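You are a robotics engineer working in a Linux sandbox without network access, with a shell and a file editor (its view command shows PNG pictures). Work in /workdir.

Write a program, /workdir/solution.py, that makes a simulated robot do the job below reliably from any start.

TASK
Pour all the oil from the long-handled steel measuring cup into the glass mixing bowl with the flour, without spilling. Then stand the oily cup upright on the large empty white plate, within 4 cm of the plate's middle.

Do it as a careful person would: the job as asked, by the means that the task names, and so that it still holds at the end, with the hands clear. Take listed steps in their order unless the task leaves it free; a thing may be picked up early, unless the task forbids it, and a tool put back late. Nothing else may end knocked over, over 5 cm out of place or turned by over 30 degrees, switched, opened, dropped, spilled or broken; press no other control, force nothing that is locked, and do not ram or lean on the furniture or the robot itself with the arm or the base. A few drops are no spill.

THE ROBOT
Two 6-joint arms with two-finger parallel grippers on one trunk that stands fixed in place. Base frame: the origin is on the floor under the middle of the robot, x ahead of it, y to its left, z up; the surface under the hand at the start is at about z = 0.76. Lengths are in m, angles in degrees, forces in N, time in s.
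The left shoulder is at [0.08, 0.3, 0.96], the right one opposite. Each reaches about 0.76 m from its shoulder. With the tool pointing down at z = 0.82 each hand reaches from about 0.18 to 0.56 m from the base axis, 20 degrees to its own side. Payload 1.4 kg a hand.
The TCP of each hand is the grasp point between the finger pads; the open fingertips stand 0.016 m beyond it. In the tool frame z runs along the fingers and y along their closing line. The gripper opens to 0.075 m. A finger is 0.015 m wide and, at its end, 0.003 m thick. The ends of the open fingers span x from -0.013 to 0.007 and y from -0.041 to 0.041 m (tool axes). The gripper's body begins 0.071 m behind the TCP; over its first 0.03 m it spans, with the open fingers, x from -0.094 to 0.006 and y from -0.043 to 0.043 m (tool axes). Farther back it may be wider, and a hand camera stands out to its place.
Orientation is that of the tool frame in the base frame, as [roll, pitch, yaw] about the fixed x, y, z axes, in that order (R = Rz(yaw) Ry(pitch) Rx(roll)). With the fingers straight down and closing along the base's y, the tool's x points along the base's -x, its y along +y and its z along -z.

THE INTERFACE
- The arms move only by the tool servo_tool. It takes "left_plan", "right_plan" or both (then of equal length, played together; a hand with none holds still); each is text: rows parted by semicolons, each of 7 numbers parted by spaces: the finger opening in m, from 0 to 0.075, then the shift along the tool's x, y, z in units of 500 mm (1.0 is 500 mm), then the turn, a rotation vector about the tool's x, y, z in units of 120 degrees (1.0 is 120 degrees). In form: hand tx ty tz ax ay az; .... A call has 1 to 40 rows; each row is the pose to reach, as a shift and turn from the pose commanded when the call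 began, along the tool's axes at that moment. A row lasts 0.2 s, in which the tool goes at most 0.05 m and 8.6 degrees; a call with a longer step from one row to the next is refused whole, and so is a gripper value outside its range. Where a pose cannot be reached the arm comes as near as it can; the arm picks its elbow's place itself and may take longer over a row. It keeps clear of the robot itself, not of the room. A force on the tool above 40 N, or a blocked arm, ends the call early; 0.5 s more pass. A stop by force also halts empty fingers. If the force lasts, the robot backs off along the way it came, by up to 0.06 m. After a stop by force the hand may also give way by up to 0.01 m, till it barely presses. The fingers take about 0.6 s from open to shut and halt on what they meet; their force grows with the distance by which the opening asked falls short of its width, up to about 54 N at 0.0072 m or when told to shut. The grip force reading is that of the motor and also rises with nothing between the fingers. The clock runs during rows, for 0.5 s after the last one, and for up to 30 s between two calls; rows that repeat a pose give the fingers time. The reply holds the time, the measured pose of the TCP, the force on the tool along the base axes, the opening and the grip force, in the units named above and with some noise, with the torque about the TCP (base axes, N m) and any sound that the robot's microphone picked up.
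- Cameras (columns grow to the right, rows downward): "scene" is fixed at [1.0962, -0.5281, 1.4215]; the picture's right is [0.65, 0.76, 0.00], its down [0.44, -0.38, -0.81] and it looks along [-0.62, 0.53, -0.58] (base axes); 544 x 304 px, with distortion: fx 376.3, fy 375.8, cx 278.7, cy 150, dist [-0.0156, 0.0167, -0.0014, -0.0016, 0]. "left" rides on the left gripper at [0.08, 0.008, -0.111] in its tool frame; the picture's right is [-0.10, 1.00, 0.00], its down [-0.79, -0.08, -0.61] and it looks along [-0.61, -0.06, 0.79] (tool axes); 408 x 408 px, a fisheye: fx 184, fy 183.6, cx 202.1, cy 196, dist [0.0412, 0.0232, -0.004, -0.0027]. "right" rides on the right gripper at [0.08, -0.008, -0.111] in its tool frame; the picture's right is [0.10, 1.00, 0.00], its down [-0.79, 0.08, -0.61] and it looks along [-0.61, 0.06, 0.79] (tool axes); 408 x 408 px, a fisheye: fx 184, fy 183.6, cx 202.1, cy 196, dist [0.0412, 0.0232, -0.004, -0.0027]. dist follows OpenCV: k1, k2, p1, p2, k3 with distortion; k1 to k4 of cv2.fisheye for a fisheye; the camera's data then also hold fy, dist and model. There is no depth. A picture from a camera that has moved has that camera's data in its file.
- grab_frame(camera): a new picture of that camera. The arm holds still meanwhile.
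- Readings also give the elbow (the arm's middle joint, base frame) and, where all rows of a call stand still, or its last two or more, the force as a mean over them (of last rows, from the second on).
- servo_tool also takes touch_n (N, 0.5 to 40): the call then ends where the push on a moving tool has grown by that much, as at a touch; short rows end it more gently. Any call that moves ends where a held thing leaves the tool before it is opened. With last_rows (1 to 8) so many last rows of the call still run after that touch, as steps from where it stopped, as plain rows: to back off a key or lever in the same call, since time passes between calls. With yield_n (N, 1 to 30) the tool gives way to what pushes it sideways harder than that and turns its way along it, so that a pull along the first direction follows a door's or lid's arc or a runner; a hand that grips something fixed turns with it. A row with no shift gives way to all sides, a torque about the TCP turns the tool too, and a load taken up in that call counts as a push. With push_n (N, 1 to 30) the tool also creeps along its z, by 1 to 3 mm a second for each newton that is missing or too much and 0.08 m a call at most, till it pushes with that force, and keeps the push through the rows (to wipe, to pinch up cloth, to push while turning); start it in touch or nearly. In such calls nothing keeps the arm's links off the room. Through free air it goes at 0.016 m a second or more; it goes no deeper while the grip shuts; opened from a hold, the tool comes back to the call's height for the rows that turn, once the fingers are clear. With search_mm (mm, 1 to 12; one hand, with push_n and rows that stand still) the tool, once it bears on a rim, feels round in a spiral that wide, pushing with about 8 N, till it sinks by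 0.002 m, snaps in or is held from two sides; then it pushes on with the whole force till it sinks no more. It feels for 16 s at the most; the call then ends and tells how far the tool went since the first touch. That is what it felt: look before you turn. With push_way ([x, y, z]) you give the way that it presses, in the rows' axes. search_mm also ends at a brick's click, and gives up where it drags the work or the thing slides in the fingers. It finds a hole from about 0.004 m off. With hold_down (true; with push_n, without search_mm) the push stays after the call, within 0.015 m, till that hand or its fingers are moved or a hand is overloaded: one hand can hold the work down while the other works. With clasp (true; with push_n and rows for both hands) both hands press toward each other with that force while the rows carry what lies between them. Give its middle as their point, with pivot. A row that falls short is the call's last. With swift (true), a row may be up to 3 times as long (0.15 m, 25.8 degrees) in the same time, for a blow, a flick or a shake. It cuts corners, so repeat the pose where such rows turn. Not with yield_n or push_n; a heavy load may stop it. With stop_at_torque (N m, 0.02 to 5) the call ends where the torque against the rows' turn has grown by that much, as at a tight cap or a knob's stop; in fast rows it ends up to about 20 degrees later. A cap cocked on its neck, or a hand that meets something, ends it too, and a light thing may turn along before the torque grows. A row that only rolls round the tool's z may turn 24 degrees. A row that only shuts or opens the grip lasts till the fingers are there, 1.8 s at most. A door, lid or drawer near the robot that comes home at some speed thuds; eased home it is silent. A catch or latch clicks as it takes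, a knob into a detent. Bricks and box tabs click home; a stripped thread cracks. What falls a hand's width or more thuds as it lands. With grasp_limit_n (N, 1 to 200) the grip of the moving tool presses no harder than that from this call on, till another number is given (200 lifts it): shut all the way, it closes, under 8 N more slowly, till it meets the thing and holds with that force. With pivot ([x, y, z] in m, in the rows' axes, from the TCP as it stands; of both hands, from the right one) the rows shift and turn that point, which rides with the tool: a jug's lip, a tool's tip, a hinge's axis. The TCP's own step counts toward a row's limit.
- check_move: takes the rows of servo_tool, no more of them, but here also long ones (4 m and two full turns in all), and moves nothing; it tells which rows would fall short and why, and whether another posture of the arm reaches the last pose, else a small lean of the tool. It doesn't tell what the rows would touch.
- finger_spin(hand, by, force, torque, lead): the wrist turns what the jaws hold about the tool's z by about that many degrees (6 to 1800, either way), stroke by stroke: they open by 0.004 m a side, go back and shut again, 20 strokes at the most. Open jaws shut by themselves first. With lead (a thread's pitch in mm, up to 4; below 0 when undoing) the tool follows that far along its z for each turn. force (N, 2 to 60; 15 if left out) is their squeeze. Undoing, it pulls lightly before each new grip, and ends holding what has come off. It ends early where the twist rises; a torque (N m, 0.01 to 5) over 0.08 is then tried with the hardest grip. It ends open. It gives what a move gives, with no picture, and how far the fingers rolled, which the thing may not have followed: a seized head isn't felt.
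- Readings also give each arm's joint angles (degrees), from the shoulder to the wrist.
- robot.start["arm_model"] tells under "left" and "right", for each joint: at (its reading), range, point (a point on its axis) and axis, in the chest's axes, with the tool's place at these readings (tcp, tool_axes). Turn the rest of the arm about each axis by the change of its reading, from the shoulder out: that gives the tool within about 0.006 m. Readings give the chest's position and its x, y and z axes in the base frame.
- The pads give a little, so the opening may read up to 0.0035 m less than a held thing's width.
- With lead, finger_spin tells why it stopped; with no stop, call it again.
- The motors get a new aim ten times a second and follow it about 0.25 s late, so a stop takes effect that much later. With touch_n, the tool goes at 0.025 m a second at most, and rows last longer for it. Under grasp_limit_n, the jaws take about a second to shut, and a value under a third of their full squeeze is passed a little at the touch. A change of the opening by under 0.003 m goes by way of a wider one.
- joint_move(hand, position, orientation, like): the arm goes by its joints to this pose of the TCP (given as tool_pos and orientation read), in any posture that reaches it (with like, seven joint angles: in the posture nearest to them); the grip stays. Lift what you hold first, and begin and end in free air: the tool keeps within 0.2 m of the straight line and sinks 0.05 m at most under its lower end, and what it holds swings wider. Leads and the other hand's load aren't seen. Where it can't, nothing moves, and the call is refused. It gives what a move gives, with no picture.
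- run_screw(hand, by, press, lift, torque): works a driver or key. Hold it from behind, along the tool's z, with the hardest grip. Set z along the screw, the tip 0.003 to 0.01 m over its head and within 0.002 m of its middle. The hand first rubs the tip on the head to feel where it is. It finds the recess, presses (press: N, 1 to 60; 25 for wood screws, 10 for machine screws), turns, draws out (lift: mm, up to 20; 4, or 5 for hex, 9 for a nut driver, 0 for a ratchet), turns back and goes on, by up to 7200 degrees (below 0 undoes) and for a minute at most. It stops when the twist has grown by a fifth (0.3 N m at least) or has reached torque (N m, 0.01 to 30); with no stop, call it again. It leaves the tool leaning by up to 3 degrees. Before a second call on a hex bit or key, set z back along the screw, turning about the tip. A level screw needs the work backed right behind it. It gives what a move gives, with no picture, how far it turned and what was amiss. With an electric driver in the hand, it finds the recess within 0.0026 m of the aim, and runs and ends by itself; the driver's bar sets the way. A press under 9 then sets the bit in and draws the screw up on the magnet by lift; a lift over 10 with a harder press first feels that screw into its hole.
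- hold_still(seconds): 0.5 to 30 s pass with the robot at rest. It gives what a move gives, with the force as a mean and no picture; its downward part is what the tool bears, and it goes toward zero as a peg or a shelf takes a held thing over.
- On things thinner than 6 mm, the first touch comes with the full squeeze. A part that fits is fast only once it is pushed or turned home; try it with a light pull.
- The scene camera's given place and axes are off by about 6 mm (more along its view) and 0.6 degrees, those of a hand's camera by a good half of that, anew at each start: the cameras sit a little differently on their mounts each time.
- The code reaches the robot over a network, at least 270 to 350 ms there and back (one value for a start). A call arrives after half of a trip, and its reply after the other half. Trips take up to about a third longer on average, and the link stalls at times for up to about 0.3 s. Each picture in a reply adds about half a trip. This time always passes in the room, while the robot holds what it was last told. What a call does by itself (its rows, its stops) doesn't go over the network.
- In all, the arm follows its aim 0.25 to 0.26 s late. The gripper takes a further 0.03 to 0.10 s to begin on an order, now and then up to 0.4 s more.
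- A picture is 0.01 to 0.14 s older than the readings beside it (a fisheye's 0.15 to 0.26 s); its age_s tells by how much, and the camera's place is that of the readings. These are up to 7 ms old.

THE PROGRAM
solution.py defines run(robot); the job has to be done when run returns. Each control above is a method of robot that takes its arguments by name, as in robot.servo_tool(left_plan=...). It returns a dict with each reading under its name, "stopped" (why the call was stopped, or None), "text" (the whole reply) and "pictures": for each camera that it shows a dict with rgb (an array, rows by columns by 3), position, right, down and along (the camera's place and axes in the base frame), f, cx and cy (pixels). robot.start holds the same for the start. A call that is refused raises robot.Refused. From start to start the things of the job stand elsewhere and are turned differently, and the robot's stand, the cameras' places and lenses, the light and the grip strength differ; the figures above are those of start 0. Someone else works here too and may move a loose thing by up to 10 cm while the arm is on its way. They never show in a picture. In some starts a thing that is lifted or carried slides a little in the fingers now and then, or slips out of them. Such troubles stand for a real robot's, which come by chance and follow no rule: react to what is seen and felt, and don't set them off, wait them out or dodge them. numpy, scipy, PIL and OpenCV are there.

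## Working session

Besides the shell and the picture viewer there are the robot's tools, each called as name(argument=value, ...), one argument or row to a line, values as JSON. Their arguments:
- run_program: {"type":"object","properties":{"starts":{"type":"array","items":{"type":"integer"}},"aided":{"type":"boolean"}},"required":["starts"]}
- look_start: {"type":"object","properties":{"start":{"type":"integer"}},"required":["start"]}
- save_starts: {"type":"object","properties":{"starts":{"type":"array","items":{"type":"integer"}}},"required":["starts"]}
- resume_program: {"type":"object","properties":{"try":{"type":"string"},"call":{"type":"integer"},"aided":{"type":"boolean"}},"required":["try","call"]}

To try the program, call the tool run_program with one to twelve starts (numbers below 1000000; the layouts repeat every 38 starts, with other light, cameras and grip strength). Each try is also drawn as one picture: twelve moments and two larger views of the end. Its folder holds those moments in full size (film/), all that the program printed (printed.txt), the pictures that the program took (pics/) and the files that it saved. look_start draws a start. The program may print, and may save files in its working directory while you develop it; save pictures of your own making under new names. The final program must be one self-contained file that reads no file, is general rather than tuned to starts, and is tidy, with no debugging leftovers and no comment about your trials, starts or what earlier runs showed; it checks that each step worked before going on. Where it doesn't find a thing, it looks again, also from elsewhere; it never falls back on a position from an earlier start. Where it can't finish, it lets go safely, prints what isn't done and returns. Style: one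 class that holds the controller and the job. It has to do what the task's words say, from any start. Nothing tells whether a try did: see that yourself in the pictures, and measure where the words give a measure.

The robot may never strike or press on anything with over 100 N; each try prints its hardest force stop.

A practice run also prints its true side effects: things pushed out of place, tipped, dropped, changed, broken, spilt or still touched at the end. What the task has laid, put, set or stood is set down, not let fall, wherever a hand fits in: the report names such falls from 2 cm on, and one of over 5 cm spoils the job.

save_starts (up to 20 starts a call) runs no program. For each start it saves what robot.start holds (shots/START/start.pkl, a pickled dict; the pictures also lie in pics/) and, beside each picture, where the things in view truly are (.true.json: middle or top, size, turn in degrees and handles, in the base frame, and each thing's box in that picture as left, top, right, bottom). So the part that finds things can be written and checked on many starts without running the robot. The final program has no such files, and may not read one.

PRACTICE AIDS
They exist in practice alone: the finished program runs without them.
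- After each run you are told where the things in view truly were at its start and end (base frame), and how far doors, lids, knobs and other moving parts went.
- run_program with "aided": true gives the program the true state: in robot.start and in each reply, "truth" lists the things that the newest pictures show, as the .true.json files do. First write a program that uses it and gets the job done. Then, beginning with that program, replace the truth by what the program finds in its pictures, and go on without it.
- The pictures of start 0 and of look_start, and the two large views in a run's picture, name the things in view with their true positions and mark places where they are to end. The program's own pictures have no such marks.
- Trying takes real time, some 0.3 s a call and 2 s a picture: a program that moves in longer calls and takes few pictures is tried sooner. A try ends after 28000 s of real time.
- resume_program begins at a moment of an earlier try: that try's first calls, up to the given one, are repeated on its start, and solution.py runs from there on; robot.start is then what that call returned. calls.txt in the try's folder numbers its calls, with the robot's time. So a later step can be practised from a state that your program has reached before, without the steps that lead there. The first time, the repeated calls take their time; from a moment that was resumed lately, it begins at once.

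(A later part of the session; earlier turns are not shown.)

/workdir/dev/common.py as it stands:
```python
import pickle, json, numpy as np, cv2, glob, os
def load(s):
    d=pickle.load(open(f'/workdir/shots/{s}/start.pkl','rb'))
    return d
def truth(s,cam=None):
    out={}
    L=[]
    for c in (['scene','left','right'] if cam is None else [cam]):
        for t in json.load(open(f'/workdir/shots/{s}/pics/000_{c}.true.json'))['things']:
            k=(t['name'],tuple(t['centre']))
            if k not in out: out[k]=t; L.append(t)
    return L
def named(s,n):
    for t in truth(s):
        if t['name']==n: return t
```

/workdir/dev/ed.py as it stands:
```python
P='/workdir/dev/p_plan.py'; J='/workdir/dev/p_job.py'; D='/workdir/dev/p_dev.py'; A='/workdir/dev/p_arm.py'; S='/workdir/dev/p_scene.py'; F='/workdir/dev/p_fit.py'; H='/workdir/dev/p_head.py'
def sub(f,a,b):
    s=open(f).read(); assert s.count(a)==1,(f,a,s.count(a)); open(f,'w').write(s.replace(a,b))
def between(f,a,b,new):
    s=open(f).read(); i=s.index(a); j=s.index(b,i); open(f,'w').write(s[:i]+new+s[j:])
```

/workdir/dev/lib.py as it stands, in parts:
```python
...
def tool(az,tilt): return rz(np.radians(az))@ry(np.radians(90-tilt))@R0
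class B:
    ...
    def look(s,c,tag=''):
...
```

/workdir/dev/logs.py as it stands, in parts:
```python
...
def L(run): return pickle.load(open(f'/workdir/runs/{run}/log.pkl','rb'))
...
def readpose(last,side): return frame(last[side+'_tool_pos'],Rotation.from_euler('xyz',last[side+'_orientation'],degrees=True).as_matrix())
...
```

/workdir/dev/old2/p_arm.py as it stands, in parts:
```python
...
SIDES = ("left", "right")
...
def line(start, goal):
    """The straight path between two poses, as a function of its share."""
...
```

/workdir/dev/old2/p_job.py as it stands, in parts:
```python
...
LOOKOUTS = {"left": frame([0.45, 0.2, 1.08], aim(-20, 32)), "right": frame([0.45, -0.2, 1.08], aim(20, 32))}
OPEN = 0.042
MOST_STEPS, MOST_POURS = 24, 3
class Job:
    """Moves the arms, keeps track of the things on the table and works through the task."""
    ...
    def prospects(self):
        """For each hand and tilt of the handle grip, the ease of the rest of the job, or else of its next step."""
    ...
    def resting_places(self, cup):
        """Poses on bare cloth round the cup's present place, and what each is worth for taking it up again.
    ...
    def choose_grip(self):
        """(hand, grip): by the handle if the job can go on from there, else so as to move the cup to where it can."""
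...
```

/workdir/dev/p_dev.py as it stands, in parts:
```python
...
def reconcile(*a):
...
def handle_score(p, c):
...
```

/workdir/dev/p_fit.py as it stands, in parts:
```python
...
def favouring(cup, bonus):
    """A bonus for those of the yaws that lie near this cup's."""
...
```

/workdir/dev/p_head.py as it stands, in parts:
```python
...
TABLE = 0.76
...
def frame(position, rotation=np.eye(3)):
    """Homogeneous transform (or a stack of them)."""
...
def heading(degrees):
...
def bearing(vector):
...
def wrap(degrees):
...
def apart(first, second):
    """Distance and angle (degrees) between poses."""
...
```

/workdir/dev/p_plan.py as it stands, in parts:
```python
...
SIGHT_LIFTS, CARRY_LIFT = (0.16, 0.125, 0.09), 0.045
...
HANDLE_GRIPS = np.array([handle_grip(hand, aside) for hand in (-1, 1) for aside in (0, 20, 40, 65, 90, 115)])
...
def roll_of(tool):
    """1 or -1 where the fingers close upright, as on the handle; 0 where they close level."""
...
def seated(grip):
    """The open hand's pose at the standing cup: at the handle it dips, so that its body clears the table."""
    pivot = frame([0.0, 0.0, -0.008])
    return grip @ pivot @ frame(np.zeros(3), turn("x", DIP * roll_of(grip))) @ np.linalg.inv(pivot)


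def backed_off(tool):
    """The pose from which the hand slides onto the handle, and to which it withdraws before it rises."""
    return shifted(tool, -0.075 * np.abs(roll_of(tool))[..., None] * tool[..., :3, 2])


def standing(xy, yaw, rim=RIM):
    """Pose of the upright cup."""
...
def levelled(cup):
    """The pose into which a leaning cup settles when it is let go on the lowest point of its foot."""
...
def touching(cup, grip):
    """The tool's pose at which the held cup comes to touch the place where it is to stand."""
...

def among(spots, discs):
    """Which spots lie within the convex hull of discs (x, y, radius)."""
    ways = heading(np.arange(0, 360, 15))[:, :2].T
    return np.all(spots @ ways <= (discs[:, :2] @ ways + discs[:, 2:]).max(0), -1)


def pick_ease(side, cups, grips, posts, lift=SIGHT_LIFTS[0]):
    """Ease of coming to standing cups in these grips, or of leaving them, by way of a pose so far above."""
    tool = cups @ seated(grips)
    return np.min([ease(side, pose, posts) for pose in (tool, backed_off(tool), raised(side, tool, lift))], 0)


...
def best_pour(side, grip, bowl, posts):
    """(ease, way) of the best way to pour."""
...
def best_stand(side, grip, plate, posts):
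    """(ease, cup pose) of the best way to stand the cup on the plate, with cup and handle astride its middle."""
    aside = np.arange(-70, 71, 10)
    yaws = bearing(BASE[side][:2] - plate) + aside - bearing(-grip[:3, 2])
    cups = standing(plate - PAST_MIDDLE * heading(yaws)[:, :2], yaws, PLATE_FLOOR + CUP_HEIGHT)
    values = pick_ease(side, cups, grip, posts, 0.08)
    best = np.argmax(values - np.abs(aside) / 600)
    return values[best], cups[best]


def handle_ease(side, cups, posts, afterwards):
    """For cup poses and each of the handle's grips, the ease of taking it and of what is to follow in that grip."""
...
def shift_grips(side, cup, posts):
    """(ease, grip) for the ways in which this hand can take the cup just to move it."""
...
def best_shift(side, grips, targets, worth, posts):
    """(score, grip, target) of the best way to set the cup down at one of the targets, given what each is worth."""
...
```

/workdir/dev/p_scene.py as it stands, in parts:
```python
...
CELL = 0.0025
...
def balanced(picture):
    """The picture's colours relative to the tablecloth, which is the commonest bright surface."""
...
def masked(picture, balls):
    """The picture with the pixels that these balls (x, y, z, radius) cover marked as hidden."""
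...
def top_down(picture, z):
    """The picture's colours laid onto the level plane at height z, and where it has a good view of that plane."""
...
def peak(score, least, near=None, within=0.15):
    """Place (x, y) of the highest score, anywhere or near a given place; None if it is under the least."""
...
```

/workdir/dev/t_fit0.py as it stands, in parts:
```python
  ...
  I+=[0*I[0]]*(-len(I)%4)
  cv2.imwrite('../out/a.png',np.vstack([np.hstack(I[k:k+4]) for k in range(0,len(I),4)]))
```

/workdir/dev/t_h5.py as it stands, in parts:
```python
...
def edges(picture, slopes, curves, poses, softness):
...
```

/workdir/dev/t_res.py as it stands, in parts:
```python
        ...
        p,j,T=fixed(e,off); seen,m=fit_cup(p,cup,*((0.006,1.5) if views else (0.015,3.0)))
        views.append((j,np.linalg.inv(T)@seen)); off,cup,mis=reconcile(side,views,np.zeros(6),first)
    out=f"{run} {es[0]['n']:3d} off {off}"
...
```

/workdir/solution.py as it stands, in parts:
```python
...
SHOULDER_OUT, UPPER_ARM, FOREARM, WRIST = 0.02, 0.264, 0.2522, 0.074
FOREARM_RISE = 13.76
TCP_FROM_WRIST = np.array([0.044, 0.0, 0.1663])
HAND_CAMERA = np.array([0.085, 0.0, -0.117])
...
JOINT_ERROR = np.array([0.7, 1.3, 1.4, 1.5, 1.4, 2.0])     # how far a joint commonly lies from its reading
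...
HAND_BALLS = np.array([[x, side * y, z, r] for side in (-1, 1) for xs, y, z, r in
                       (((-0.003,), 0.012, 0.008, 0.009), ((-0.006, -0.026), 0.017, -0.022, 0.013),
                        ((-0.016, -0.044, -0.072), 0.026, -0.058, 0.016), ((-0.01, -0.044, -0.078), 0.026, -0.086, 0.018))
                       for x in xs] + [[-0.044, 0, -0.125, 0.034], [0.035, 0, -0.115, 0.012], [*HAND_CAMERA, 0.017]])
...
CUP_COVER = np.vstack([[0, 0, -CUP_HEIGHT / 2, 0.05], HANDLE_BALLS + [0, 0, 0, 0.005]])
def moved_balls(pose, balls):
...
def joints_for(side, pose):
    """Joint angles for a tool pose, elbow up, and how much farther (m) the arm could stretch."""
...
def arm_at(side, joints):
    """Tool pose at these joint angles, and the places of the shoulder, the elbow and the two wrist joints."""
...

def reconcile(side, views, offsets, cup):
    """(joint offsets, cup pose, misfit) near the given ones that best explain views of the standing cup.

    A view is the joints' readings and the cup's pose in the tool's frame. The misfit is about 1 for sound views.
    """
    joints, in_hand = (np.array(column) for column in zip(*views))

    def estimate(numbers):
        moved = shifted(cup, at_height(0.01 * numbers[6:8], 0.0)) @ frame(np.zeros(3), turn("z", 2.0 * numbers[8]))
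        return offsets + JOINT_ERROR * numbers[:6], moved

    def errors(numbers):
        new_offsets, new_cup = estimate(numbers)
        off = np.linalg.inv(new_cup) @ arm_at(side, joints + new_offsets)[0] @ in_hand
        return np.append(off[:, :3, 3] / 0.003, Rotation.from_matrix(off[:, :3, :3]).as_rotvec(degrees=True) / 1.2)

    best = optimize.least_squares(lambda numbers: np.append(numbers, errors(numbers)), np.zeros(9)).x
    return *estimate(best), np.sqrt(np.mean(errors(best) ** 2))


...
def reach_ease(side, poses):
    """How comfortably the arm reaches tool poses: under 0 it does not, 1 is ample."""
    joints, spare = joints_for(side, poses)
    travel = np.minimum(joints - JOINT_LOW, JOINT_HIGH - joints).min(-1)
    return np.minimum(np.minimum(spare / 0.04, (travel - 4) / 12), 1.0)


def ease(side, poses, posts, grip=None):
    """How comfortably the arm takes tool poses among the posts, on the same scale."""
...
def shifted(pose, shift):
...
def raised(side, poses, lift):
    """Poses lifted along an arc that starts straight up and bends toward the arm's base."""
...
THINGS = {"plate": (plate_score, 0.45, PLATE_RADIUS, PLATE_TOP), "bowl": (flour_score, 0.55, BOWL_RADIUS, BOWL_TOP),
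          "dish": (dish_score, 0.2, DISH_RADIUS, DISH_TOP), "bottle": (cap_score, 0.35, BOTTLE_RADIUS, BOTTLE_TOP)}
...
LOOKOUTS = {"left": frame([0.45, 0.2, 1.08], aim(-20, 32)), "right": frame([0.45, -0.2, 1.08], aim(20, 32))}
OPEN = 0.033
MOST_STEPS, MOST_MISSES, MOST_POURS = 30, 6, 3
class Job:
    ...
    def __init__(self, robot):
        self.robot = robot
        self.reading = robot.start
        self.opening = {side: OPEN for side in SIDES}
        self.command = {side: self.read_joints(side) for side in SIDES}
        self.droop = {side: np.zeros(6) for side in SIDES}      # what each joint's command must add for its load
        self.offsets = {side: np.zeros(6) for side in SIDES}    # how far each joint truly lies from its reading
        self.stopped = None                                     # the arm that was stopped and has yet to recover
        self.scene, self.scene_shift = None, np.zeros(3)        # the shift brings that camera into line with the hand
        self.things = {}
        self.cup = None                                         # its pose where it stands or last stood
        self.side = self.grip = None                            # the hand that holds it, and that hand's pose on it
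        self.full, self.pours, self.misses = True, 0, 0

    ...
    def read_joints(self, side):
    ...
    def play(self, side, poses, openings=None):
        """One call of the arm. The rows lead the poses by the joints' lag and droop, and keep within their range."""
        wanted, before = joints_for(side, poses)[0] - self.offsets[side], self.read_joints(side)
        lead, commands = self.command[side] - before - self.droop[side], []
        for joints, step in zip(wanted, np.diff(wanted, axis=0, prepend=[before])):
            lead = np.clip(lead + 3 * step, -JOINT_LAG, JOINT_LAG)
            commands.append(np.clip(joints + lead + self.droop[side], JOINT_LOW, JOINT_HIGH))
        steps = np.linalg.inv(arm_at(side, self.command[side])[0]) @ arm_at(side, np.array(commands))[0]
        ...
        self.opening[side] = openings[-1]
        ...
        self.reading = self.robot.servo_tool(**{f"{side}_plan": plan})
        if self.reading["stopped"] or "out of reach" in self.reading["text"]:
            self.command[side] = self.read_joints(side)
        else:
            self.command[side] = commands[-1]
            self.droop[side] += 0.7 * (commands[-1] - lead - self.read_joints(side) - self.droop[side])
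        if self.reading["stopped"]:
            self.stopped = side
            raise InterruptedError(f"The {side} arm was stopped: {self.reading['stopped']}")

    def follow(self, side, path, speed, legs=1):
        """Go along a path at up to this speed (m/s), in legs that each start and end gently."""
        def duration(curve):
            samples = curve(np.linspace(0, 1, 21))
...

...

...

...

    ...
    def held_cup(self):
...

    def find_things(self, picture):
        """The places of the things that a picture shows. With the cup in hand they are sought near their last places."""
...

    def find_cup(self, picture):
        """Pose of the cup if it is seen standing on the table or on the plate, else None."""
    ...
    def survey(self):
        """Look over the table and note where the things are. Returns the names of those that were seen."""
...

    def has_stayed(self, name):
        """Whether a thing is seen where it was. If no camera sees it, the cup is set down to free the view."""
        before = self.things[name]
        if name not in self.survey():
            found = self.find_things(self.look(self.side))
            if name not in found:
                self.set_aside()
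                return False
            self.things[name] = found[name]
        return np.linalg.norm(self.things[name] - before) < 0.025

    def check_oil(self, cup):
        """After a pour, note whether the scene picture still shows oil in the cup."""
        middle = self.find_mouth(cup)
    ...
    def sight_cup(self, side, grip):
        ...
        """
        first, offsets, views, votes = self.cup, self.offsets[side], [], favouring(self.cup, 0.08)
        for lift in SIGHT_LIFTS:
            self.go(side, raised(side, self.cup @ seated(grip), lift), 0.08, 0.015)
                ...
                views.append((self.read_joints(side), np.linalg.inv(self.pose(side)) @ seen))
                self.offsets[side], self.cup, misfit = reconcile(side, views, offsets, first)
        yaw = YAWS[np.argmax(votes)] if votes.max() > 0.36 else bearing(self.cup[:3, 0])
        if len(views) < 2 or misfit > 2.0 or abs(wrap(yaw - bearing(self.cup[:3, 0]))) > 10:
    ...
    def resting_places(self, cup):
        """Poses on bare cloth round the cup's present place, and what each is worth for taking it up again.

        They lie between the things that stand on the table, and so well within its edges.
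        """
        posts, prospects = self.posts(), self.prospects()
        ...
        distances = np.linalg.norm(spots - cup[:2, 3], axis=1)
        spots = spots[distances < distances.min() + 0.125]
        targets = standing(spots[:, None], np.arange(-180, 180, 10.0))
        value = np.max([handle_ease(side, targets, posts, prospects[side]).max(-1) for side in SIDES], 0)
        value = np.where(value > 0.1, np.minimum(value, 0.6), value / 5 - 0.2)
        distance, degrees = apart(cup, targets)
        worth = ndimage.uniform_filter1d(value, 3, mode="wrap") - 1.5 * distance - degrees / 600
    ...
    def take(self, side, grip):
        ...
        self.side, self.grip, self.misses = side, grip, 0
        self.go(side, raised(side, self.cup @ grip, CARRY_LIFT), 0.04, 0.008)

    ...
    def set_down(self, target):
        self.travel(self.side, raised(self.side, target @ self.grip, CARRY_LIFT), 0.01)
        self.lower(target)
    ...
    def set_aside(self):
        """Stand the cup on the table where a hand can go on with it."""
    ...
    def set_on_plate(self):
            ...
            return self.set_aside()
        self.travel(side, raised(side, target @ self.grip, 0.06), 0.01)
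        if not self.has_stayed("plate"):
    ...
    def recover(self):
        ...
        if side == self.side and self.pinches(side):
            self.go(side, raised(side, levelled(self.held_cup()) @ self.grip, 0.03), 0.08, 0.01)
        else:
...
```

```bash
cd /workdir/dev; python3 - <<'E'
from ed import *
sub(P,'pivot = frame([0.0, 0.0, -0.008])','pivot = frame([0.0, 0.0, 0.008])')
sub(P,'''    return shifted(tool, -0.075 * np.abs(roll_of(tool))[..., None] * tool[..., :3, 2])''','''    return shifted(tool, -0.075 * np.abs(roll_of(tool))[..., None] * heading(bearing(tool[..., :3, 2])))''')
sub(J,'OPEN = 0.033','OPEN = 0.04')
sub(A,'''(((-0.003,), 0.012, 0.008, 0.009), ((-0.006, -0.026), 0.017, -0.022, 0.013),
                        ((-0.016, -0.044, -0.072), 0.026, -0.058, 0.016),''','''(((-0.003,), 0.017, 0.008, 0.009), ((-0.006, -0.026), 0.022, -0.022, 0.013),
                        ((-0.016, -0.044, -0.072), 0.031, -0.058, 0.016),''')
sub(A,'''    return np.minimum(np.minimum(spare / 0.04, (travel - 4) / 12), 1.0)''','''    off_trunk = np.linalg.norm(arm_at(side, joints)[1][..., 2, :2], axis=-1) - TRUNK_ROOM
    return np.minimum(np.minimum(np.minimum(spare, off_trunk) / 0.04, (travel - 4) / 12), 1.0)''')
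sub(A,'FOREARM_RISE = 13.76','FOREARM_RISE = 13.76\nTRUNK_ROOM = 0.24                                          # how near the wrist may come to the base axis')
between(J,'        if self.reading["stopped"] or "out of reach"','    def follow(','''        self.command[side] = self.read_joints(side)
        if self.reading["stopped"]:
            self.stopped = side
            raise InterruptedError(f"The {side} arm was stopped: {self.reading['stopped']}")
        if "out of reach" in self.reading["text"]:
            self.command[side] += lead + self.droop[side]
        else:
            self.command[side] = commands[-1]
            self.droop[side] += 0.7 * (commands[-1] - lead - self.read_joints(side) - self.droop[side])

''')
between(J,'    def find_things(self','    def find_cup(','''    def find_things(self, picture, strictness=1.0):
        """The places of the things that a picture shows. With the cup in hand they are sought near their last places."""
        known = {}
        if self.grip is not None:
            picture, known = masked(picture, moved_balls(self.held_cup(), CUP_COVER)), self.things
        places = {name: peak(score(picture), strictness * least, known.get(name))
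                  for name, (score, least, *_) in THINGS.items()}
        return {name: xy for name, xy in places.items() if xy is not None}

''')
between(J,'    def has_stayed(self','    def check_oil(','''    def has_stayed(self, name):
        """Whether a thing is seen where it was, if only in part. Failing that, the cup is set down to free the view."""
        before = self.things[name]
        if name in self.survey():
            return np.linalg.norm(self.things[name] - before) < 0.025
        glimpses = [self.find_things(picture, 0.5).get(name, np.inf) for picture in (self.scene, self.look(self.side))]
        if name in self.freed or any(np.linalg.norm(xy - before) < 0.035 for xy in glimpses):
            return True
        self.freed.add(name)
        self.set_aside()
        return False

''')
sub(J,'''        self.things = {}
''','''        self.things, self.freed = {}, set()                     # their places; those looked at anew with empty hands
''')
between(J,'        first, offsets, views, votes','        for lift in SIGHT_LIFTS:','''        first, offsets, views = self.cup, self.offsets[side], []
        votes = favouring(first, 0.08) + 0.5 * handle_score(self.scene, first)
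''')
sub(J,'reconcile(side, views, offsets, first)','reconcile(side, views, first)')
sub(J,'votes.max() > 0.36','votes.max() > 0.5')
sub(A,'''def reconcile(side, views, offsets, cup):
    """(joint offsets, cup pose, misfit) near the given ones that best explain views of the standing cup.''','''def reconcile(side, views, cup):
    """(joint offsets, cup pose near the given one, misfit) that best explain views of the standing cup.''')
sub(A,'return offsets + JOINT_ERROR * numbers[:6], moved','return JOINT_ERROR * numbers[:6], moved')
sub(A,'''        new_offsets, new_cup = estimate(numbers)
        off = np.linalg.inv(new_cup) @ arm_at(side, joints + new_offsets)[0] @ in_hand''','''        offsets, moved = estimate(numbers)
        off = np.linalg.inv(moved) @ arm_at(side, joints + offsets)[0] @ in_hand''')
E
sed -i 's/reconcile(side,views,np.zeros(6),first)/reconcile(side,views,first)/' t_res.py; cat t_plan.py
```

```text
import time,sys,types
exec(''.join(open(f).read() for f in ('p_head.py','p_scene.py','p_fit.py','p_arm.py','p_plan.py','p_job.py')))
from common import *
np.set_printoptions(precision=1,suppress=True,linewidth=200)
for s in [int(a) for a in sys.argv[1:]] or range(38):
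    t0=time.time()
    c=named(s,'measuring cup'); C=np.array(c['centre'])-.0435*heading(c['yaw'])
    g=lambda n:np.array(named(s,n)['centre'][:2]) if named(s,n) else np.array([.83,-.05])
    j=Job(types.SimpleNamespace(start=load(s))); j.cup=standing(C,c['yaw']); j.things=dict(bowl=g('glass mixing bowl'),plate=g('side plate'),dish=g('plate'),bottle=g('oil bottle'))
    p=load(s)['pictures']['scene']; p=dict(p,colours=balanced(p),hidden=np.zeros(p['rgb'].shape[:2],np.uint8)); j.scene=masked(p,moved_balls(j.cup,CUP_COVER))
    out=f'{s}'; posts=j.posts()
    for it in range(4):
        side,grip=j.choose_grip(); tool=j.cup@grip; pr=j.prospects()
        out+=f" | {side} {'handle' if by_handle(grip) else 'rim'} az {bearing(tool[:3,2]):.0f} tilt {np.degrees(np.arccos(-tool[2,2])):.0f} take {pick_ease(side,tool,posts):.2f}"
        v=handle_ease(side,j.cup,posts,pr[side]).max()
        if v>.1: out+=f' v {v:.2f}'; break
        T=best_shift(side,[(1.0,grip)],*j.resting_places(j.cup),posts)[2]
        out+=f" by {(T[:2,3]-j.cup[:2,3])*100} yaw {bearing(j.cup[:3,0]):.0f}>{bearing(T[:3,0]):.0f} put {pick_ease(side,T@grip,posts,[.07]):.2f}"; j.cup=T
    print(out,f'{time.time()-t0:.0f}s',flush=True)
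```

```bash
cd /workdir/dev; cat > t_plan.py <<'E'
import time,sys,types
exec(''.join(open(f).read() for f in ('p_head.py','p_scene.py','p_fit.py','p_arm.py','p_plan.py','p_job.py')))
from common import *
np.set_printoptions(precision=1,suppress=True,linewidth=200)
rng=np.random.default_rng(int(os.environ.get('SEED',0))); NOISE=float(os.environ.get('NOISE',0))
def gname(g): return ('R' if roll_of(g)<0 else 'L')+'%.0f'%abs(wrap(bearing(g[:3,2])-180)) if roll_of(g) else 'rim%.0f'%np.degrees(np.arccos(-g[2,2]))
for s in [int(a) for a in sys.argv[1:]] or range(38):
    t0=time.time()
    c=named(s,'measuring cup'); C=np.array(c['centre'])-.0435*heading(c['yaw'])
    g=lambda n:np.array(named(s,n)['centre'][:2]) if named(s,n) else np.array([.86,-.045])
    j=Job(types.SimpleNamespace(start=load(s))); j.cup=standing(C,c['yaw']); j.things=dict(bowl=g('glass mixing bowl'),plate=g('side plate'),dish=g('plate'),bottle=g('oil bottle'))
    p=load(s)['pictures']['scene']; p=dict(p,colours=balanced(p),hidden=np.zeros(p['rgb'].shape[:2],np.uint8)); j.scene=masked(p,moved_balls(j.cup,CUP_COVER))
    out=f'{s}'
    for it in range(4):
        posts=j.posts(); side,grip=j.choose_grip(); tool=j.cup@grip; pr=j.prospects()
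        out+=f" | {side[0]} {gname(grip)} az {bearing(tool[:3,2]):.0f} t{pick_ease(side,j.cup,grip,posts):.2f}"
        d=NOISE*rng.normal(size=2)*.006; j.things={k:v+d+NOISE*rng.normal(size=2)*.002 for k,v in j.things.items()}; posts=j.posts()
        if roll_of(grip):
            po,st=best_pour(side,grip,j.things['bowl'],posts)[0],best_stand(side,grip,j.things['plate'],posts)[0]
            out+=f' p{po:.2f} s{st:.2f}'
            if po>-.1: break
        T=best_shift(side,[(1.0,grip)],*j.resting_places(j.cup),posts)[2]
        if T is None: out+=' NONE'; break
        out+=f" by {(T[:2,3]-j.cup[:2,3])*100} yaw {bearing(j.cup[:3,0]):.0f}>{bearing(T[:3,0]):.0f} put {pick_ease(side,T,grip,posts,.07):.2f}"
        j.cup=standing(T[:2,3]+NOISE*rng.normal(size=2)*.005,bearing(T[:3,0])+NOISE*rng.normal()*4)
    print(out,f'{time.time()-t0:.0f}s',flush=True)
E
(python3 t_plan.py $(seq 0 18) > /tmp/a.txt &  python3 t_plan.py $(seq 19 37) > /tmp/b.txt; wait); cat /tmp/a.txt /tmp/b.txt
```

```text
0 | l rim58 az -33 t0.49 by [-1.1  0.2] yaw 16>30 put 0.55 | l rim56 az -33 t0.42 by [-2.5  0. ] yaw 30>50 put 0.60 | l rim50 az -54 t0.40 by [-10.    2.5] yaw 50>110 put 1.00 | r R65 az -5 t0.22 p0.46 s0.28 28s
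1 | l rim50 az -55 t1.00 by [ 6.3 -3.7] yaw 179>-180 put 0.75 | l L65 az -65 t0.63 p0.86 s0.28 14s
2 | l R0 az -48 t0.81 p0.80 s0.28 2s
3 | l R0 az -45 t0.81 p0.80 s0.28 2s
4 | l R0 az -45 t0.81 p0.80 s0.28 2s
5 | r rim62 az -5 t0.15 by [-9.1 -0.7] yaw 57>130 put 0.15 | r R65 az 15 t0.36 p0.62 s0.28 10s
6 | l R0 az -34 t0.81 p0.74 s0.28 2s
7 | l R20 az -25 t0.40 p0.86 s0.28 3s
8 | l R0 az -45 t0.81 p0.80 s0.28 3s
9 | l R20 az -25 t0.40 p0.86 s0.28 3s
10 | l R0 az -42 t0.36 p0.80 s0.28 3s
11 | l R115 az -22 t0.81 p0.57 s0.16 2s
12 | l R115 az -31 t0.19 p0.57 s0.16 2s
13 | l R0 az -59 t0.81 p0.80 s0.28 2s
14 | l R0 az -45 t0.59 p0.80 s0.28 3s
15 | l R20 az -30 t0.81 p0.86 s0.28 2s
16 | l R0 az -45 t0.81 p0.80 s0.28 2s
17 | l R0 az -45 t0.73 p0.80 s0.28 2s
18 | l rim56 az -26 t0.28 by [-3.6 -0.9] yaw 44>50 put 0.75 | l rim50 az -37 t0.60 by [0. 0.] yaw 50>50 put 0.60 | l rim50 az -37 t0.60 by [0. 0.] yaw 50>50 put 0.60 | l rim50 az -37 t0.60 by [0. 0.] yaw 50>50 put 0.60 32s
19 | l R0 az -45 t0.81 p0.80 s0.28 3s
20 | l R0 az -49 t0.77 p0.80 s0.28 3s
21 | l R0 az -45 t0.81 p0.80 s0.28 3s
22 | l R0 az -45 t0.78 p0.80 s0.28 3s
23 | l rim56 az -62 t0.50 by [-1.4 -5.2] yaw 44>60 put 0.73 | l R115 az -5 t0.81 p0.57 s0.16 15s
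24 | l R0 az -45 t0.81 p0.80 s0.28 3s
25 | l R20 az -34 t0.81 p0.84 s0.28 2s
26 | l R0 az -45 t0.81 p0.80 s0.28 2s
27 | l R0 az -45 t0.46 p0.80 s0.28 2s
28 | l R115 az -19 t0.81 p0.50 s0.16 2s
29 | l R0 az -48 t0.81 p0.80 s0.28 2s
30 | l R0 az -48 t0.81 p0.80 s0.28 2s
31 | l R0 az -45 t0.81 p0.74 s0.28 2s
32 | l R115 az -28 t0.81 p0.57 s0.16 2s
33 | r rim42 az -29 t0.76 by [-5.7  5.7] yaw 33>120 put 0.91 | l R65 az 5 t0.60 p0.63 s0.28 11s
34 | l rim50 az -77 t0.57 by [-5.5  9.2] yaw -33>70 put 0.86 | l R65 az -45 t0.81 p0.45 s0.28 19s
35 | l rim56 az -64 t0.75 by [ 2.1 -3.4] yaw 37>70 put 0.69 | l R115 az 5 t0.29 p0.57 s0.16 11s
36 | l R40 az -20 t0.81 p0.80 s0.28 2s
37 | l rim58 az 3 t0.32 by [-1.6  2. ] yaw -145>-180 put 0.66 | l R0 az 0 t0.81 p0.80 s0.28 12s
```

```bash
cd /workdir/dev; cat > t_map.py <<'E'
import time,sys,types
exec(''.join(open(f).read() for f in ('p_head.py','p_scene.py','p_fit.py','p_arm.py','p_plan.py','p_job.py')))
from common import *
I=[]
for s in [int(a) for a in sys.argv[1:]]:
    c=named(s,'measuring cup'); C=np.array(c['centre'])-.0435*heading(c['yaw'])
    g=lambda n:np.array(named(s,n)['centre'][:2]) if named(s,n) else np.array([.86,-.045])
    j=Job(types.SimpleNamespace(start=load(s))); j.cup=standing(C,c['yaw']); j.things=dict(bowl=g('glass mixing bowl'),plate=g('side plate'),dish=g('plate'),bottle=g('oil bottle'))
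    p=load(s)['pictures']['scene']; p=dict(p,colours=balanced(p),hidden=np.zeros(p['rgb'].shape[:2],np.uint8)); j.scene=masked(p,moved_balls(j.cup,CUP_COVER))
    col,seen=top_down(p,TABLE); im=cv2.resize(np.clip(col[...,::-1]*170,0,255).astype(np.uint8),None,fx=3,fy=3)
    px=lambda q:(int((q[1]+.7)/CELL*3),int((q[0]-.15)/CELL*3))
    posts=j.posts(); T,w=j.resting_places(j.cup); pr=j.prospects()
    v=np.max([handle_ease(sd,T,posts,pr[sd]).max(-1) for sd in SIDES],0)
    can=np.full(len(T),-1.)
    for sd in SIDES:
        for tk,gr in shift_grips(sd,j.cup,posts): can=np.maximum(can,np.minimum(tk,pick_ease(sd,T,gr,posts,.07)))
    for x,y,r,_ in posts: cv2.circle(im,px((x,y)),int(r/CELL*3),(255,0,0),1)
    for t,vv,cc in zip(T,v,can):
        k=(0,255,0) if vv>.1 and cc>0 else (0,0,255) if vv>.1 else (255,128,0) if cc>0 else None
        if k: cv2.line(im,px(t[:2,3]+.003*t[:2,0]),px(t[:2,3]+.011*t[:2,0]),k,1)
    cv2.line(im,px(C),px(C+.126*heading(c['yaw'])),(0,0,0),2); cv2.circle(im,px(C),int(.038/CELL*3),(0,0,0),1)
    im=np.ascontiguousarray(im[int((.3-.15)/CELL*3):int((.9-.15)/CELL*3),int(.42/CELL*3):int(1.08/CELL*3)][::-1,::-1]); cv2.putText(im,str(s),(5,25),0,.8,(0,0,0),2); I.append(im)
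    print(s,{sd:pr[sd].round(2).tolist() for sd in SIDES})
cv2.imwrite('../out/a.png',np.vstack([np.hstack(I[k:k+2]) for k in range(0,len(I),2)]))
E
python3 t_map.py 0 18 5 1
```

```text
0 {'left': [0.28, 0.28, 0.28, 0.28, 0.08, -0.74, 0.28, 0.28, 0.28, 0.17, -0.69, -0.83], 'right': [0.24, 0.25, 0.26, 0.28, 0.16, 0.08, 0.28, 0.28, 0.28, 0.28, 0.16, 0.08]}
18 {'left': [0.28, 0.28, 0.28, 0.28, 0.16, 0.16, 0.28, 0.28, 0.28, 0.28, -0.43, -0.71], 'right': [0.28, 0.01, 0.04, 0.05, -0.69, -0.69, 0.28, 0.28, 0.28, 0.28, -0.69, -0.69]}
5 {'left': [0.28, 0.28, 0.28, 0.28, 0.05, -0.78, 0.28, 0.28, 0.28, 0.04, -0.69, -0.86], 'right': [0.28, 0.28, 0.28, 0.28, 0.16, 0.16, 0.28, 0.28, 0.27, 0.28, 0.16, 0.16]}
1 {'left': [0.28, 0.28, 0.28, 0.28, 0.16, 0.16, 0.28, 0.28, 0.28, 0.28, 0.16, 0.16], 'right': [0.21, 0.09, 0.16, 0.28, 0.16, -0.71, 0.28, 0.28, 0.28, 0.28, 0.16, -0.71]}
```

View /workdir/out/a.png

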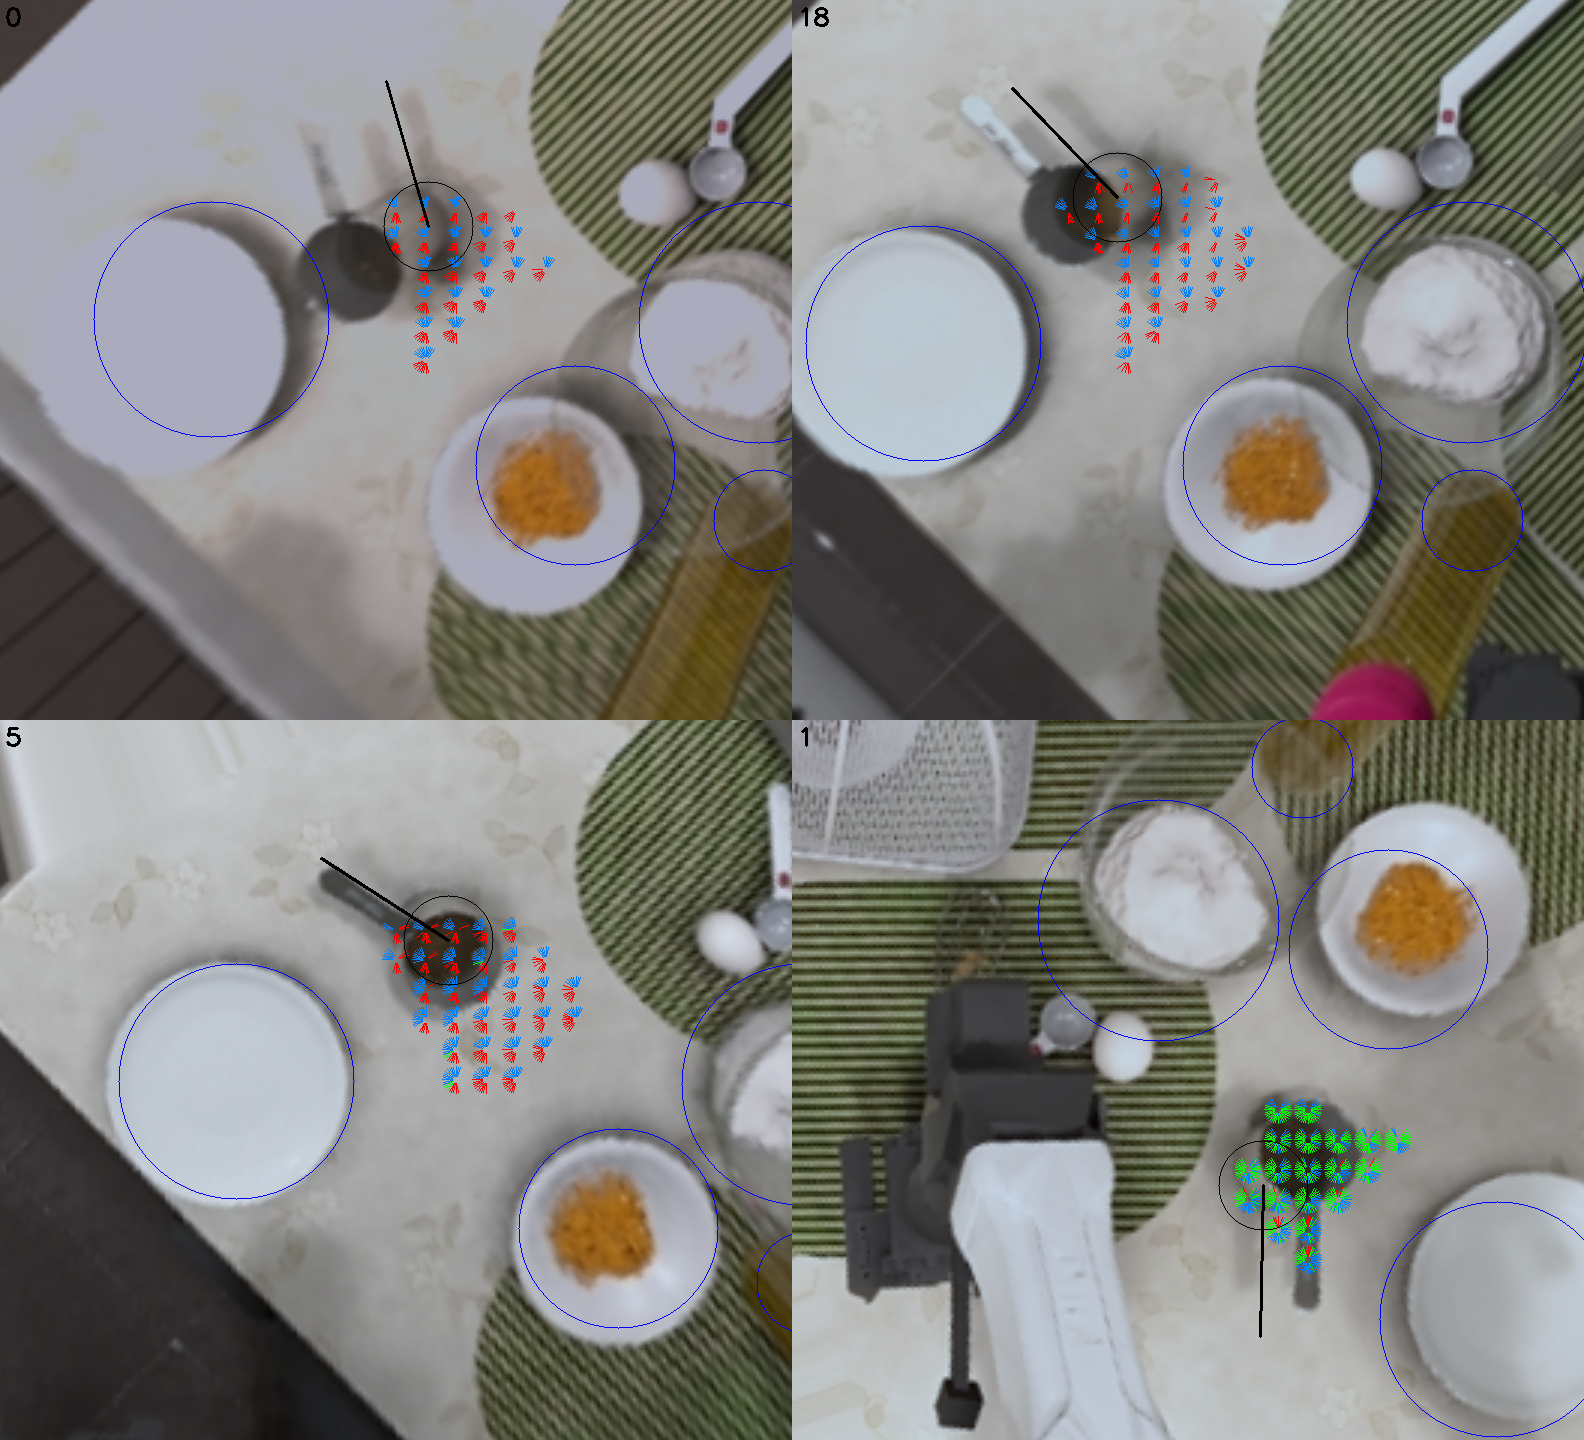

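```bash
cd /workdir/dev; python3 - <<'E'
from ed import *
sub(A,'TRUNK_ROOM = 0.24 ','TRUNK_ROOM = 0.215')
sub(J,'''        value = np.where(value > 0.1, np.minimum(value, 0.6), value / 5 - 0.2)
''','''        distance, degrees = apart(targets[:, :, None], targets[value >= min(value.max(), 0.15)])
        value = np.where(value > 0.15, np.minimum(value, 0.6), -0.3 - np.min(2 * distance + degrees / 100, -1))
''')
sub(J,'''and what each is worth for taking it up again.

        They lie between the things that stand on the table, and so well within its edges.''','''and what each is worth for taking it up again.

        They lie between the things that stand on the table, and so well within its edges. Where the job cannot
        go on from a pose, it is worth the more the nearer it is to one from which it can.''')
sub(P,'''    values = pick_ease(side, cups, grip, posts, 0.08)
    best = np.argmax(values - np.abs(aside) / 600)''','''    values = pick_ease(side, cups, grip, [post for post in posts if post[:2] != tuple(plate)], 0.08)
    best = np.argmax(np.minimum(values, 0.8) - np.abs(aside) / 600)''')
sub(P,'''    return np.min([ease(side, pose, posts) for pose in (tool, backed_off(tool), raised(side, tool, lift))], 0)''','''    poses = (tool, backed_off(tool), raised(side, tool, lift), raised(side, cups @ grips, CARRY_LIFT))
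    return np.min([ease(side, pose, posts) for pose in poses], 0)''')
E
(python3 t_plan.py $(seq 0 18) > /tmp/a.txt &  python3 t_plan.py $(seq 19 37) > /tmp/b.txt; wait); cat /tmp/a.txt /tmp/b.txt
```

```text
0 | l rim58 az -13 t0.49 by [-1.1  0.2] yaw 16>40 put 0.46 | l rim56 az -43 t0.39 by [-2.5  0. ] yaw 40>70 put 0.60 | l rim50 az -44 t0.52 by [-10.    2.5] yaw 70>120 put 1.00 | r R90 az 30 t0.80 p0.70 s0.72 29s
1 | l rim34 az -5 t0.99 by [ 1.3 -1.2] yaw 179>90 put 0.96 | l R20 az -70 t0.72 p0.86 s1.00 17s
2 | l R0 az -48 t0.70 p0.80 s1.00 2s
3 | r R65 az 20 t0.81 p0.29 s0.27 2s
4 | l R0 az -45 t0.49 p0.80 s1.00 3s
5 | r rim62 az 5 t0.15 by [-11.6  -0.7] yaw 57>130 put 0.15 | r R65 az 15 t0.80 p0.62 s1.00 14s
6 | l R0 az -34 t0.24 p0.74 s0.81 3s
7 | l L20 az -65 t0.13 p0.72 s0.72 3s
8 | l R0 az -45 t0.81 p0.80 s0.97 2s
9 | l R0 az -45 t0.23 p0.80 s0.92 2s
10 | r R40 az -2 t0.81 p0.38 s0.48 2s
11 | l R115 az -22 t0.81 p0.57 s1.00 2s
12 | l R115 az -31 t0.19 p0.57 s1.00 2s
13 | r R65 az 6 t0.81 p0.29 s-1.29 13s
14 | l R0 az -45 t0.59 p0.80 s0.85 2s
15 | l R20 az -30 t0.60 p0.86 s1.00 2s
16 | l R0 az -45 t0.49 p0.80 s0.83 2s
17 | l R0 az -45 t0.73 p0.80 s1.00 2s
18 | l rim58 az -26 t0.63 by [-1.1 -0.9] yaw 44>60 put 0.54 | l rim56 az -27 t0.48 by [-2.5 -2.5] yaw 60>70 put 0.63 | l rim56 az -39 t0.75 by [ -2.5 -10. ] yaw 70>50 put 0.27 | l R115 az -15 t0.55 p0.50 s1.00 23s
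19 | l R0 az -45 t0.81 p0.80 s0.86 3s
20 | l R0 az -49 t0.77 p0.80 s1.00 2s
21 | l R0 az -45 t0.81 p0.80 s0.83 2s
22 | l R0 az -45 t0.78 p0.80 s0.94 3s
23 | l rim56 az -62 t0.50 by [-1.4 -5.2] yaw 44>70 put 0.73 | l R115 az 5 t0.81 p0.57 s1.00 15s
24 | l R0 az -45 t0.49 p0.80 s1.00 2s
25 | r R65 az 11 t0.66 p0.62 s0.57 3s
26 | l R0 az -45 t0.81 p0.80 s0.89 3s
27 | l R0 az -45 t0.46 p0.80 s1.00 3s
28 | l R115 az -19 t0.81 p0.50 s1.00 2s
29 | l R0 az -48 t0.81 p0.80 s0.82 3s
30 | l R0 az -48 t0.81 p0.80 s1.00 3s
31 | l R0 az -45 t0.81 p0.74 s1.00 2s
32 | l R115 az -28 t0.81 p0.57 s1.00 2s
33 | r rim42 az -29 t0.69 by [-5.7  5.7] yaw 33>120 put 0.88 | r R65 az 5 t0.63 p0.62 s1.00 13s
34 | l rim50 az -77 t0.54 by [-3.  11.7] yaw -33>80 put 0.47 | l R40 az -60 t0.72 p0.79 s1.00 24s
35 | l rim50 az -64 t0.69 by [-2.9 -5.9] yaw 37>60 put 0.53 | l R115 az -5 t0.81 p0.57 s0.91 12s
36 | l R40 az -20 t0.60 p0.80 s0.92 2s
37 | l rim58 az 3 t0.32 by [-1.6  2. ] yaw -145>-180 put 0.66 | l R0 az 0 t0.57 p0.80 s1.00 11s
```

```bash
cd /workdir/dev; python3 - <<'E'
from ed import *
sub(P,'''    poses = (tool, backed_off(tool), raised(side, tool, lift), raised(side, cups @ grips, CARRY_LIFT))
    return np.min([ease(side, pose, posts) for pose in poses], 0)''','''    return np.min([ease(side, pose, posts) for pose in (tool, backed_off(tool), raised(side, tool, lift))], 0)''')
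sub(P,'''def among(''','''def lifted(side, cup, grip, lift):
    """The tool's pose with the cup held so far above its place, as nearly level as the arm can hold it there."""
    poses = raised(side, line(cup @ grip, touching(cup, grip))(np.linspace(0, 1, 6)), lift)
    return poses[np.argmax(np.minimum(reach_ease(side, poses), 0.0))]


def among(''')
sub(J,'raised(side, self.cup @ grip, CARRY_LIFT)','lifted(side, self.cup, grip, CARRY_LIFT)')
sub(J,'raised(self.side, target @ self.grip, CARRY_LIFT)','lifted(self.side, target, self.grip, CARRY_LIFT)')
sub(J,'raised(side, target @ self.grip, 0.06)','lifted(side, target, self.grip, 0.06)')
sub(J,'raised(side, levelled(self.held_cup()) @ self.grip, 0.03)','lifted(side, levelled(self.held_cup()), self.grip, 0.03)')
sub(J,'2 * distance + degrees / 100','2 * distance + degrees / 50')
sub(J,'distances.min() + 0.125','distances.min() + 0.17')
E
(python3 t_plan.py $(seq 0 18) > /tmp/a.txt &  python3 t_plan.py $(seq 19 37) > /tmp/b.txt; wait); cat /tmp/a.txt /tmp/b.txt
```

```text
0 | l rim58 az -43 t0.13 by [-16.1   2.7] yaw 16>70 put 0.66 | l rim34 az -97 t1.00 by [0. 0.] yaw 70>120 put 0.54 | r R90 az 30 t0.74 p0.70 s0.72 17s
1 | l rim50 az -25 t1.00 by [ 1.3 -1.2] yaw 179>120 put 0.87 | l R0 az -60 t0.81 p0.80 s1.00 12s
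2 | l R0 az -48 t0.81 p0.80 s0.97 2s
3 | l R0 az -45 t0.81 p0.80 s1.00 2s
4 | l R0 az -45 t0.81 p0.80 s0.98 2s
5 | r rim62 az -5 t0.15 by [-11.6  -0.7] yaw 57>140 put 0.15 | l L20 az -60 t0.64 p0.71 s1.00 9s
6 | l R40 az 6 t0.81 p0.79 s0.98 2s
7 | l R40 az -5 t0.54 p0.80 s1.00 2s
8 | l R20 az -25 t0.81 p0.86 s1.00 2s
9 | l R40 az -5 t0.54 p0.80 s1.00 2s
10 | r R40 az -2 t0.81 p0.38 s0.48 2s
11 | l R115 az -22 t0.81 p0.57 s1.00 2s
12 | l R115 az -31 t0.19 p0.57 s1.00 2s
13 | l R0 az -59 t0.81 p0.80 s1.00 2s
14 | l R20 az -25 t0.81 p0.86 s1.00 2s
15 | l R20 az -30 t0.81 p0.86 s0.92 2s
16 | l R0 az -45 t0.81 p0.80 s1.00 2s
17 | l R20 az -25 t0.81 p0.86 s1.00 2s
18 | l rim56 az -26 t0.28 by [-3.6 -3.4] yaw 44>50 put 0.75 | l rim50 az -49 t0.28 by [-2.5 -7.5] yaw 50>60 put 0.15 | l R115 az -5 t0.25 p0.50 s0.87 14s
19 | l R20 az -25 t0.81 p0.86 s1.00 2s
20 | l R20 az -29 t0.81 p0.86 s1.00 2s
21 | l R20 az -25 t0.81 p0.86 s1.00 2s
22 | l R20 az -25 t0.81 p0.86 s1.00 2s
23 | l rim56 az -62 t0.50 by [-1.4 -5.2] yaw 44>70 put 0.73 | l R115 az 5 t0.81 p0.57 s1.00 12s
24 | l R0 az -45 t0.81 p0.80 s0.80 2s
25 | l R20 az -34 t0.81 p0.84 s1.00 2s
26 | l R20 az -25 t0.81 p0.86 s0.81 2s
27 | l R40 az -5 t0.54 p0.80 s0.94 2s
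28 | l R115 az -19 t0.81 p0.50 s1.00 2s
29 | l R20 az -28 t0.81 p0.86 s1.00 2s
30 | l R20 az -28 t0.81 p0.86 s0.82 2s
31 | l R20 az -25 t0.81 p0.82 s1.00 2s
32 | l R115 az -28 t0.81 p0.57 s1.00 2s
33 | r rim42 az -29 t0.76 by [-5.7  5.7] yaw 33>120 put 0.91 | r R90 az 30 t0.75 p0.77 s1.00 9s
34 | l rim50 az -77 t0.57 by [-3.  11.7] yaw -33>80 put 0.51 | l R40 az -60 t0.72 p0.79 s1.00 17s
35 | l rim50 az -64 t0.70 by [-2.9 -5.9] yaw 37>60 put 0.53 | l R115 az -5 t0.81 p0.57 s1.00 10s
36 | l R65 az 5 t0.81 p0.84 s1.00 2s
37 | l rim58 az 3 t0.32 by [-4.1 -0.5] yaw -145>170 put 0.66 | l R0 az -10 t0.81 p0.80 s1.00 11s
```

```bash
cd /workdir/dev; python3 - <<'E'
from logs import *
l=L('017_start1')
for e in l[1:]:
    if e['call']=='servo_tool' and (8<=e['n']<=24 or e['n'] in (54,257)):
        side='left' if 'left_plan' in e['kw'] else 'right'; R=readpose(e['last'],side); j=joints_for(side,R)[0]; P=arm_at(side,j)[1]
        print(e['n'],j,'elbow',P[1]*1e3,'%.0f'%(1e3*np.hypot(*P[1,:2])),'wrist',P[2]*1e3,'%.0f'%(1e3*np.hypot(*P[2,:2])))
from common import *
s=1;c=named(s,'measuring cup'); cup=standing(np.array(c['centre'])-.0435*heading(c['yaw']),c['yaw'])
np.set_printoptions(precision=2)
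for sd in SIDES:
  for nm,f in (('seat',lambda t:t),('back',backed_off),('up',lambda t:raised(sd,t,.16))): print(sd,nm,reach_ease(sd,f(cup@seated(HANDLE_GRIPS))))
E
```

```text
8 [-62.4  18.8  35.  -25.1  57.5  65.2] elbow [ 108.8  206.8 1209.9] 234 wrist [ 198.2   35.8 1047.6] 201
10 [-62.1  19.   35.1 -25.5  57.3  65.5] elbow [ 109.6  206.4 1209.6] 234 wrist [ 199.7   36.5 1046.4] 203
12 [-61.8  25.6  34.3 -31.4  56.8  66. ] elbow [ 123.4  181.7 1198. ] 220 wrist [ 205.9   27.6 1016.2] 208
14 [-60.8  34.7  30.8 -38.3  56.3  67.6] elbow [ 143.1  151.3 1177. ] 208 wrist [219.2  15.  978.9] 220
16 [-69.7  38.5  34.5 -37.9  63.1  58.4] elbow [ 124.   126.9 1166.5] 177 wrist [168.6   6.2 949.6] 169
17 [-69.4  44.3  33.2 -41.8  63.2  58.3] elbow [ 131.9  108.7 1148.9] 171 wrist [171.1   4.4 922.6] 171
18 [-59.8  53.6  23.9 -50.4  54.8  68.5] elbow [ 177.1   99.1 1116.6] 203 wrist [233.3   2.6 890.5] 233
19 [-58.2  49.   23.2 -46.9  53.4  70.3] elbow [ 175.5  113.7 1133.2] 209 wrist [245.    1.6 918.3] 245
20 [-60.9  58.3  26.  -81.8  59.   89.9] elbow [ 179.1   86.3 1098.6] 199 wrist [219.9  13.1 860.7] 220
24 [ -4.9  51.6   3.2 -53.1 -53.8  90.6] elbow [ 286.   280.7 1124.1] 401 wrist [475.7 264.4 958.7] 544
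54 [-62.1  51.4  32.8 -84.    5.2  90.5] elbow [ 165.8   99.9 1124.6] 194 wrist [205.1  25.3 887. ] 207
257 [ 53.7  43.   58.4 -87.7 -67.8 -87.7] elbow [ 178.5 -138.9 1153.1] 226 wrist [ 184.8 -130.4  901.1] 226
left seat [ 0.54 -1.96 -2.85 -4.07 -4.72 -4.96  0.5   0.44  0.14  0.33 -0.56 -3.74]
left back [-0.61 -4.87 -1.51 -4.36 -4.83 -5.76 -1.07 -0.67 -1.31 -0.63 -2.25 -1.59]
left up [ 0.23 -2.68 -2.13 -4.51 -6.04 -6.16 -0.49 -0.18  0.66  1.   -0.91 -2.85]
right seat [ 0.52  0.51 -0.11  0.09 -0.63 -3.52  0.53 -2.07 -2.72 -4.07 -4.71 -4.95]
right back [-1.03 -0.54 -1.65 -0.9  -2.52 -1.43 -0.49 -5.18 -1.24 -4.37 -4.83 -5.41]
right up [-0.41 -0.06  0.79  1.   -1.05 -2.61  0.36 -2.87 -1.98 -4.1  -6.06 -6.17]
```

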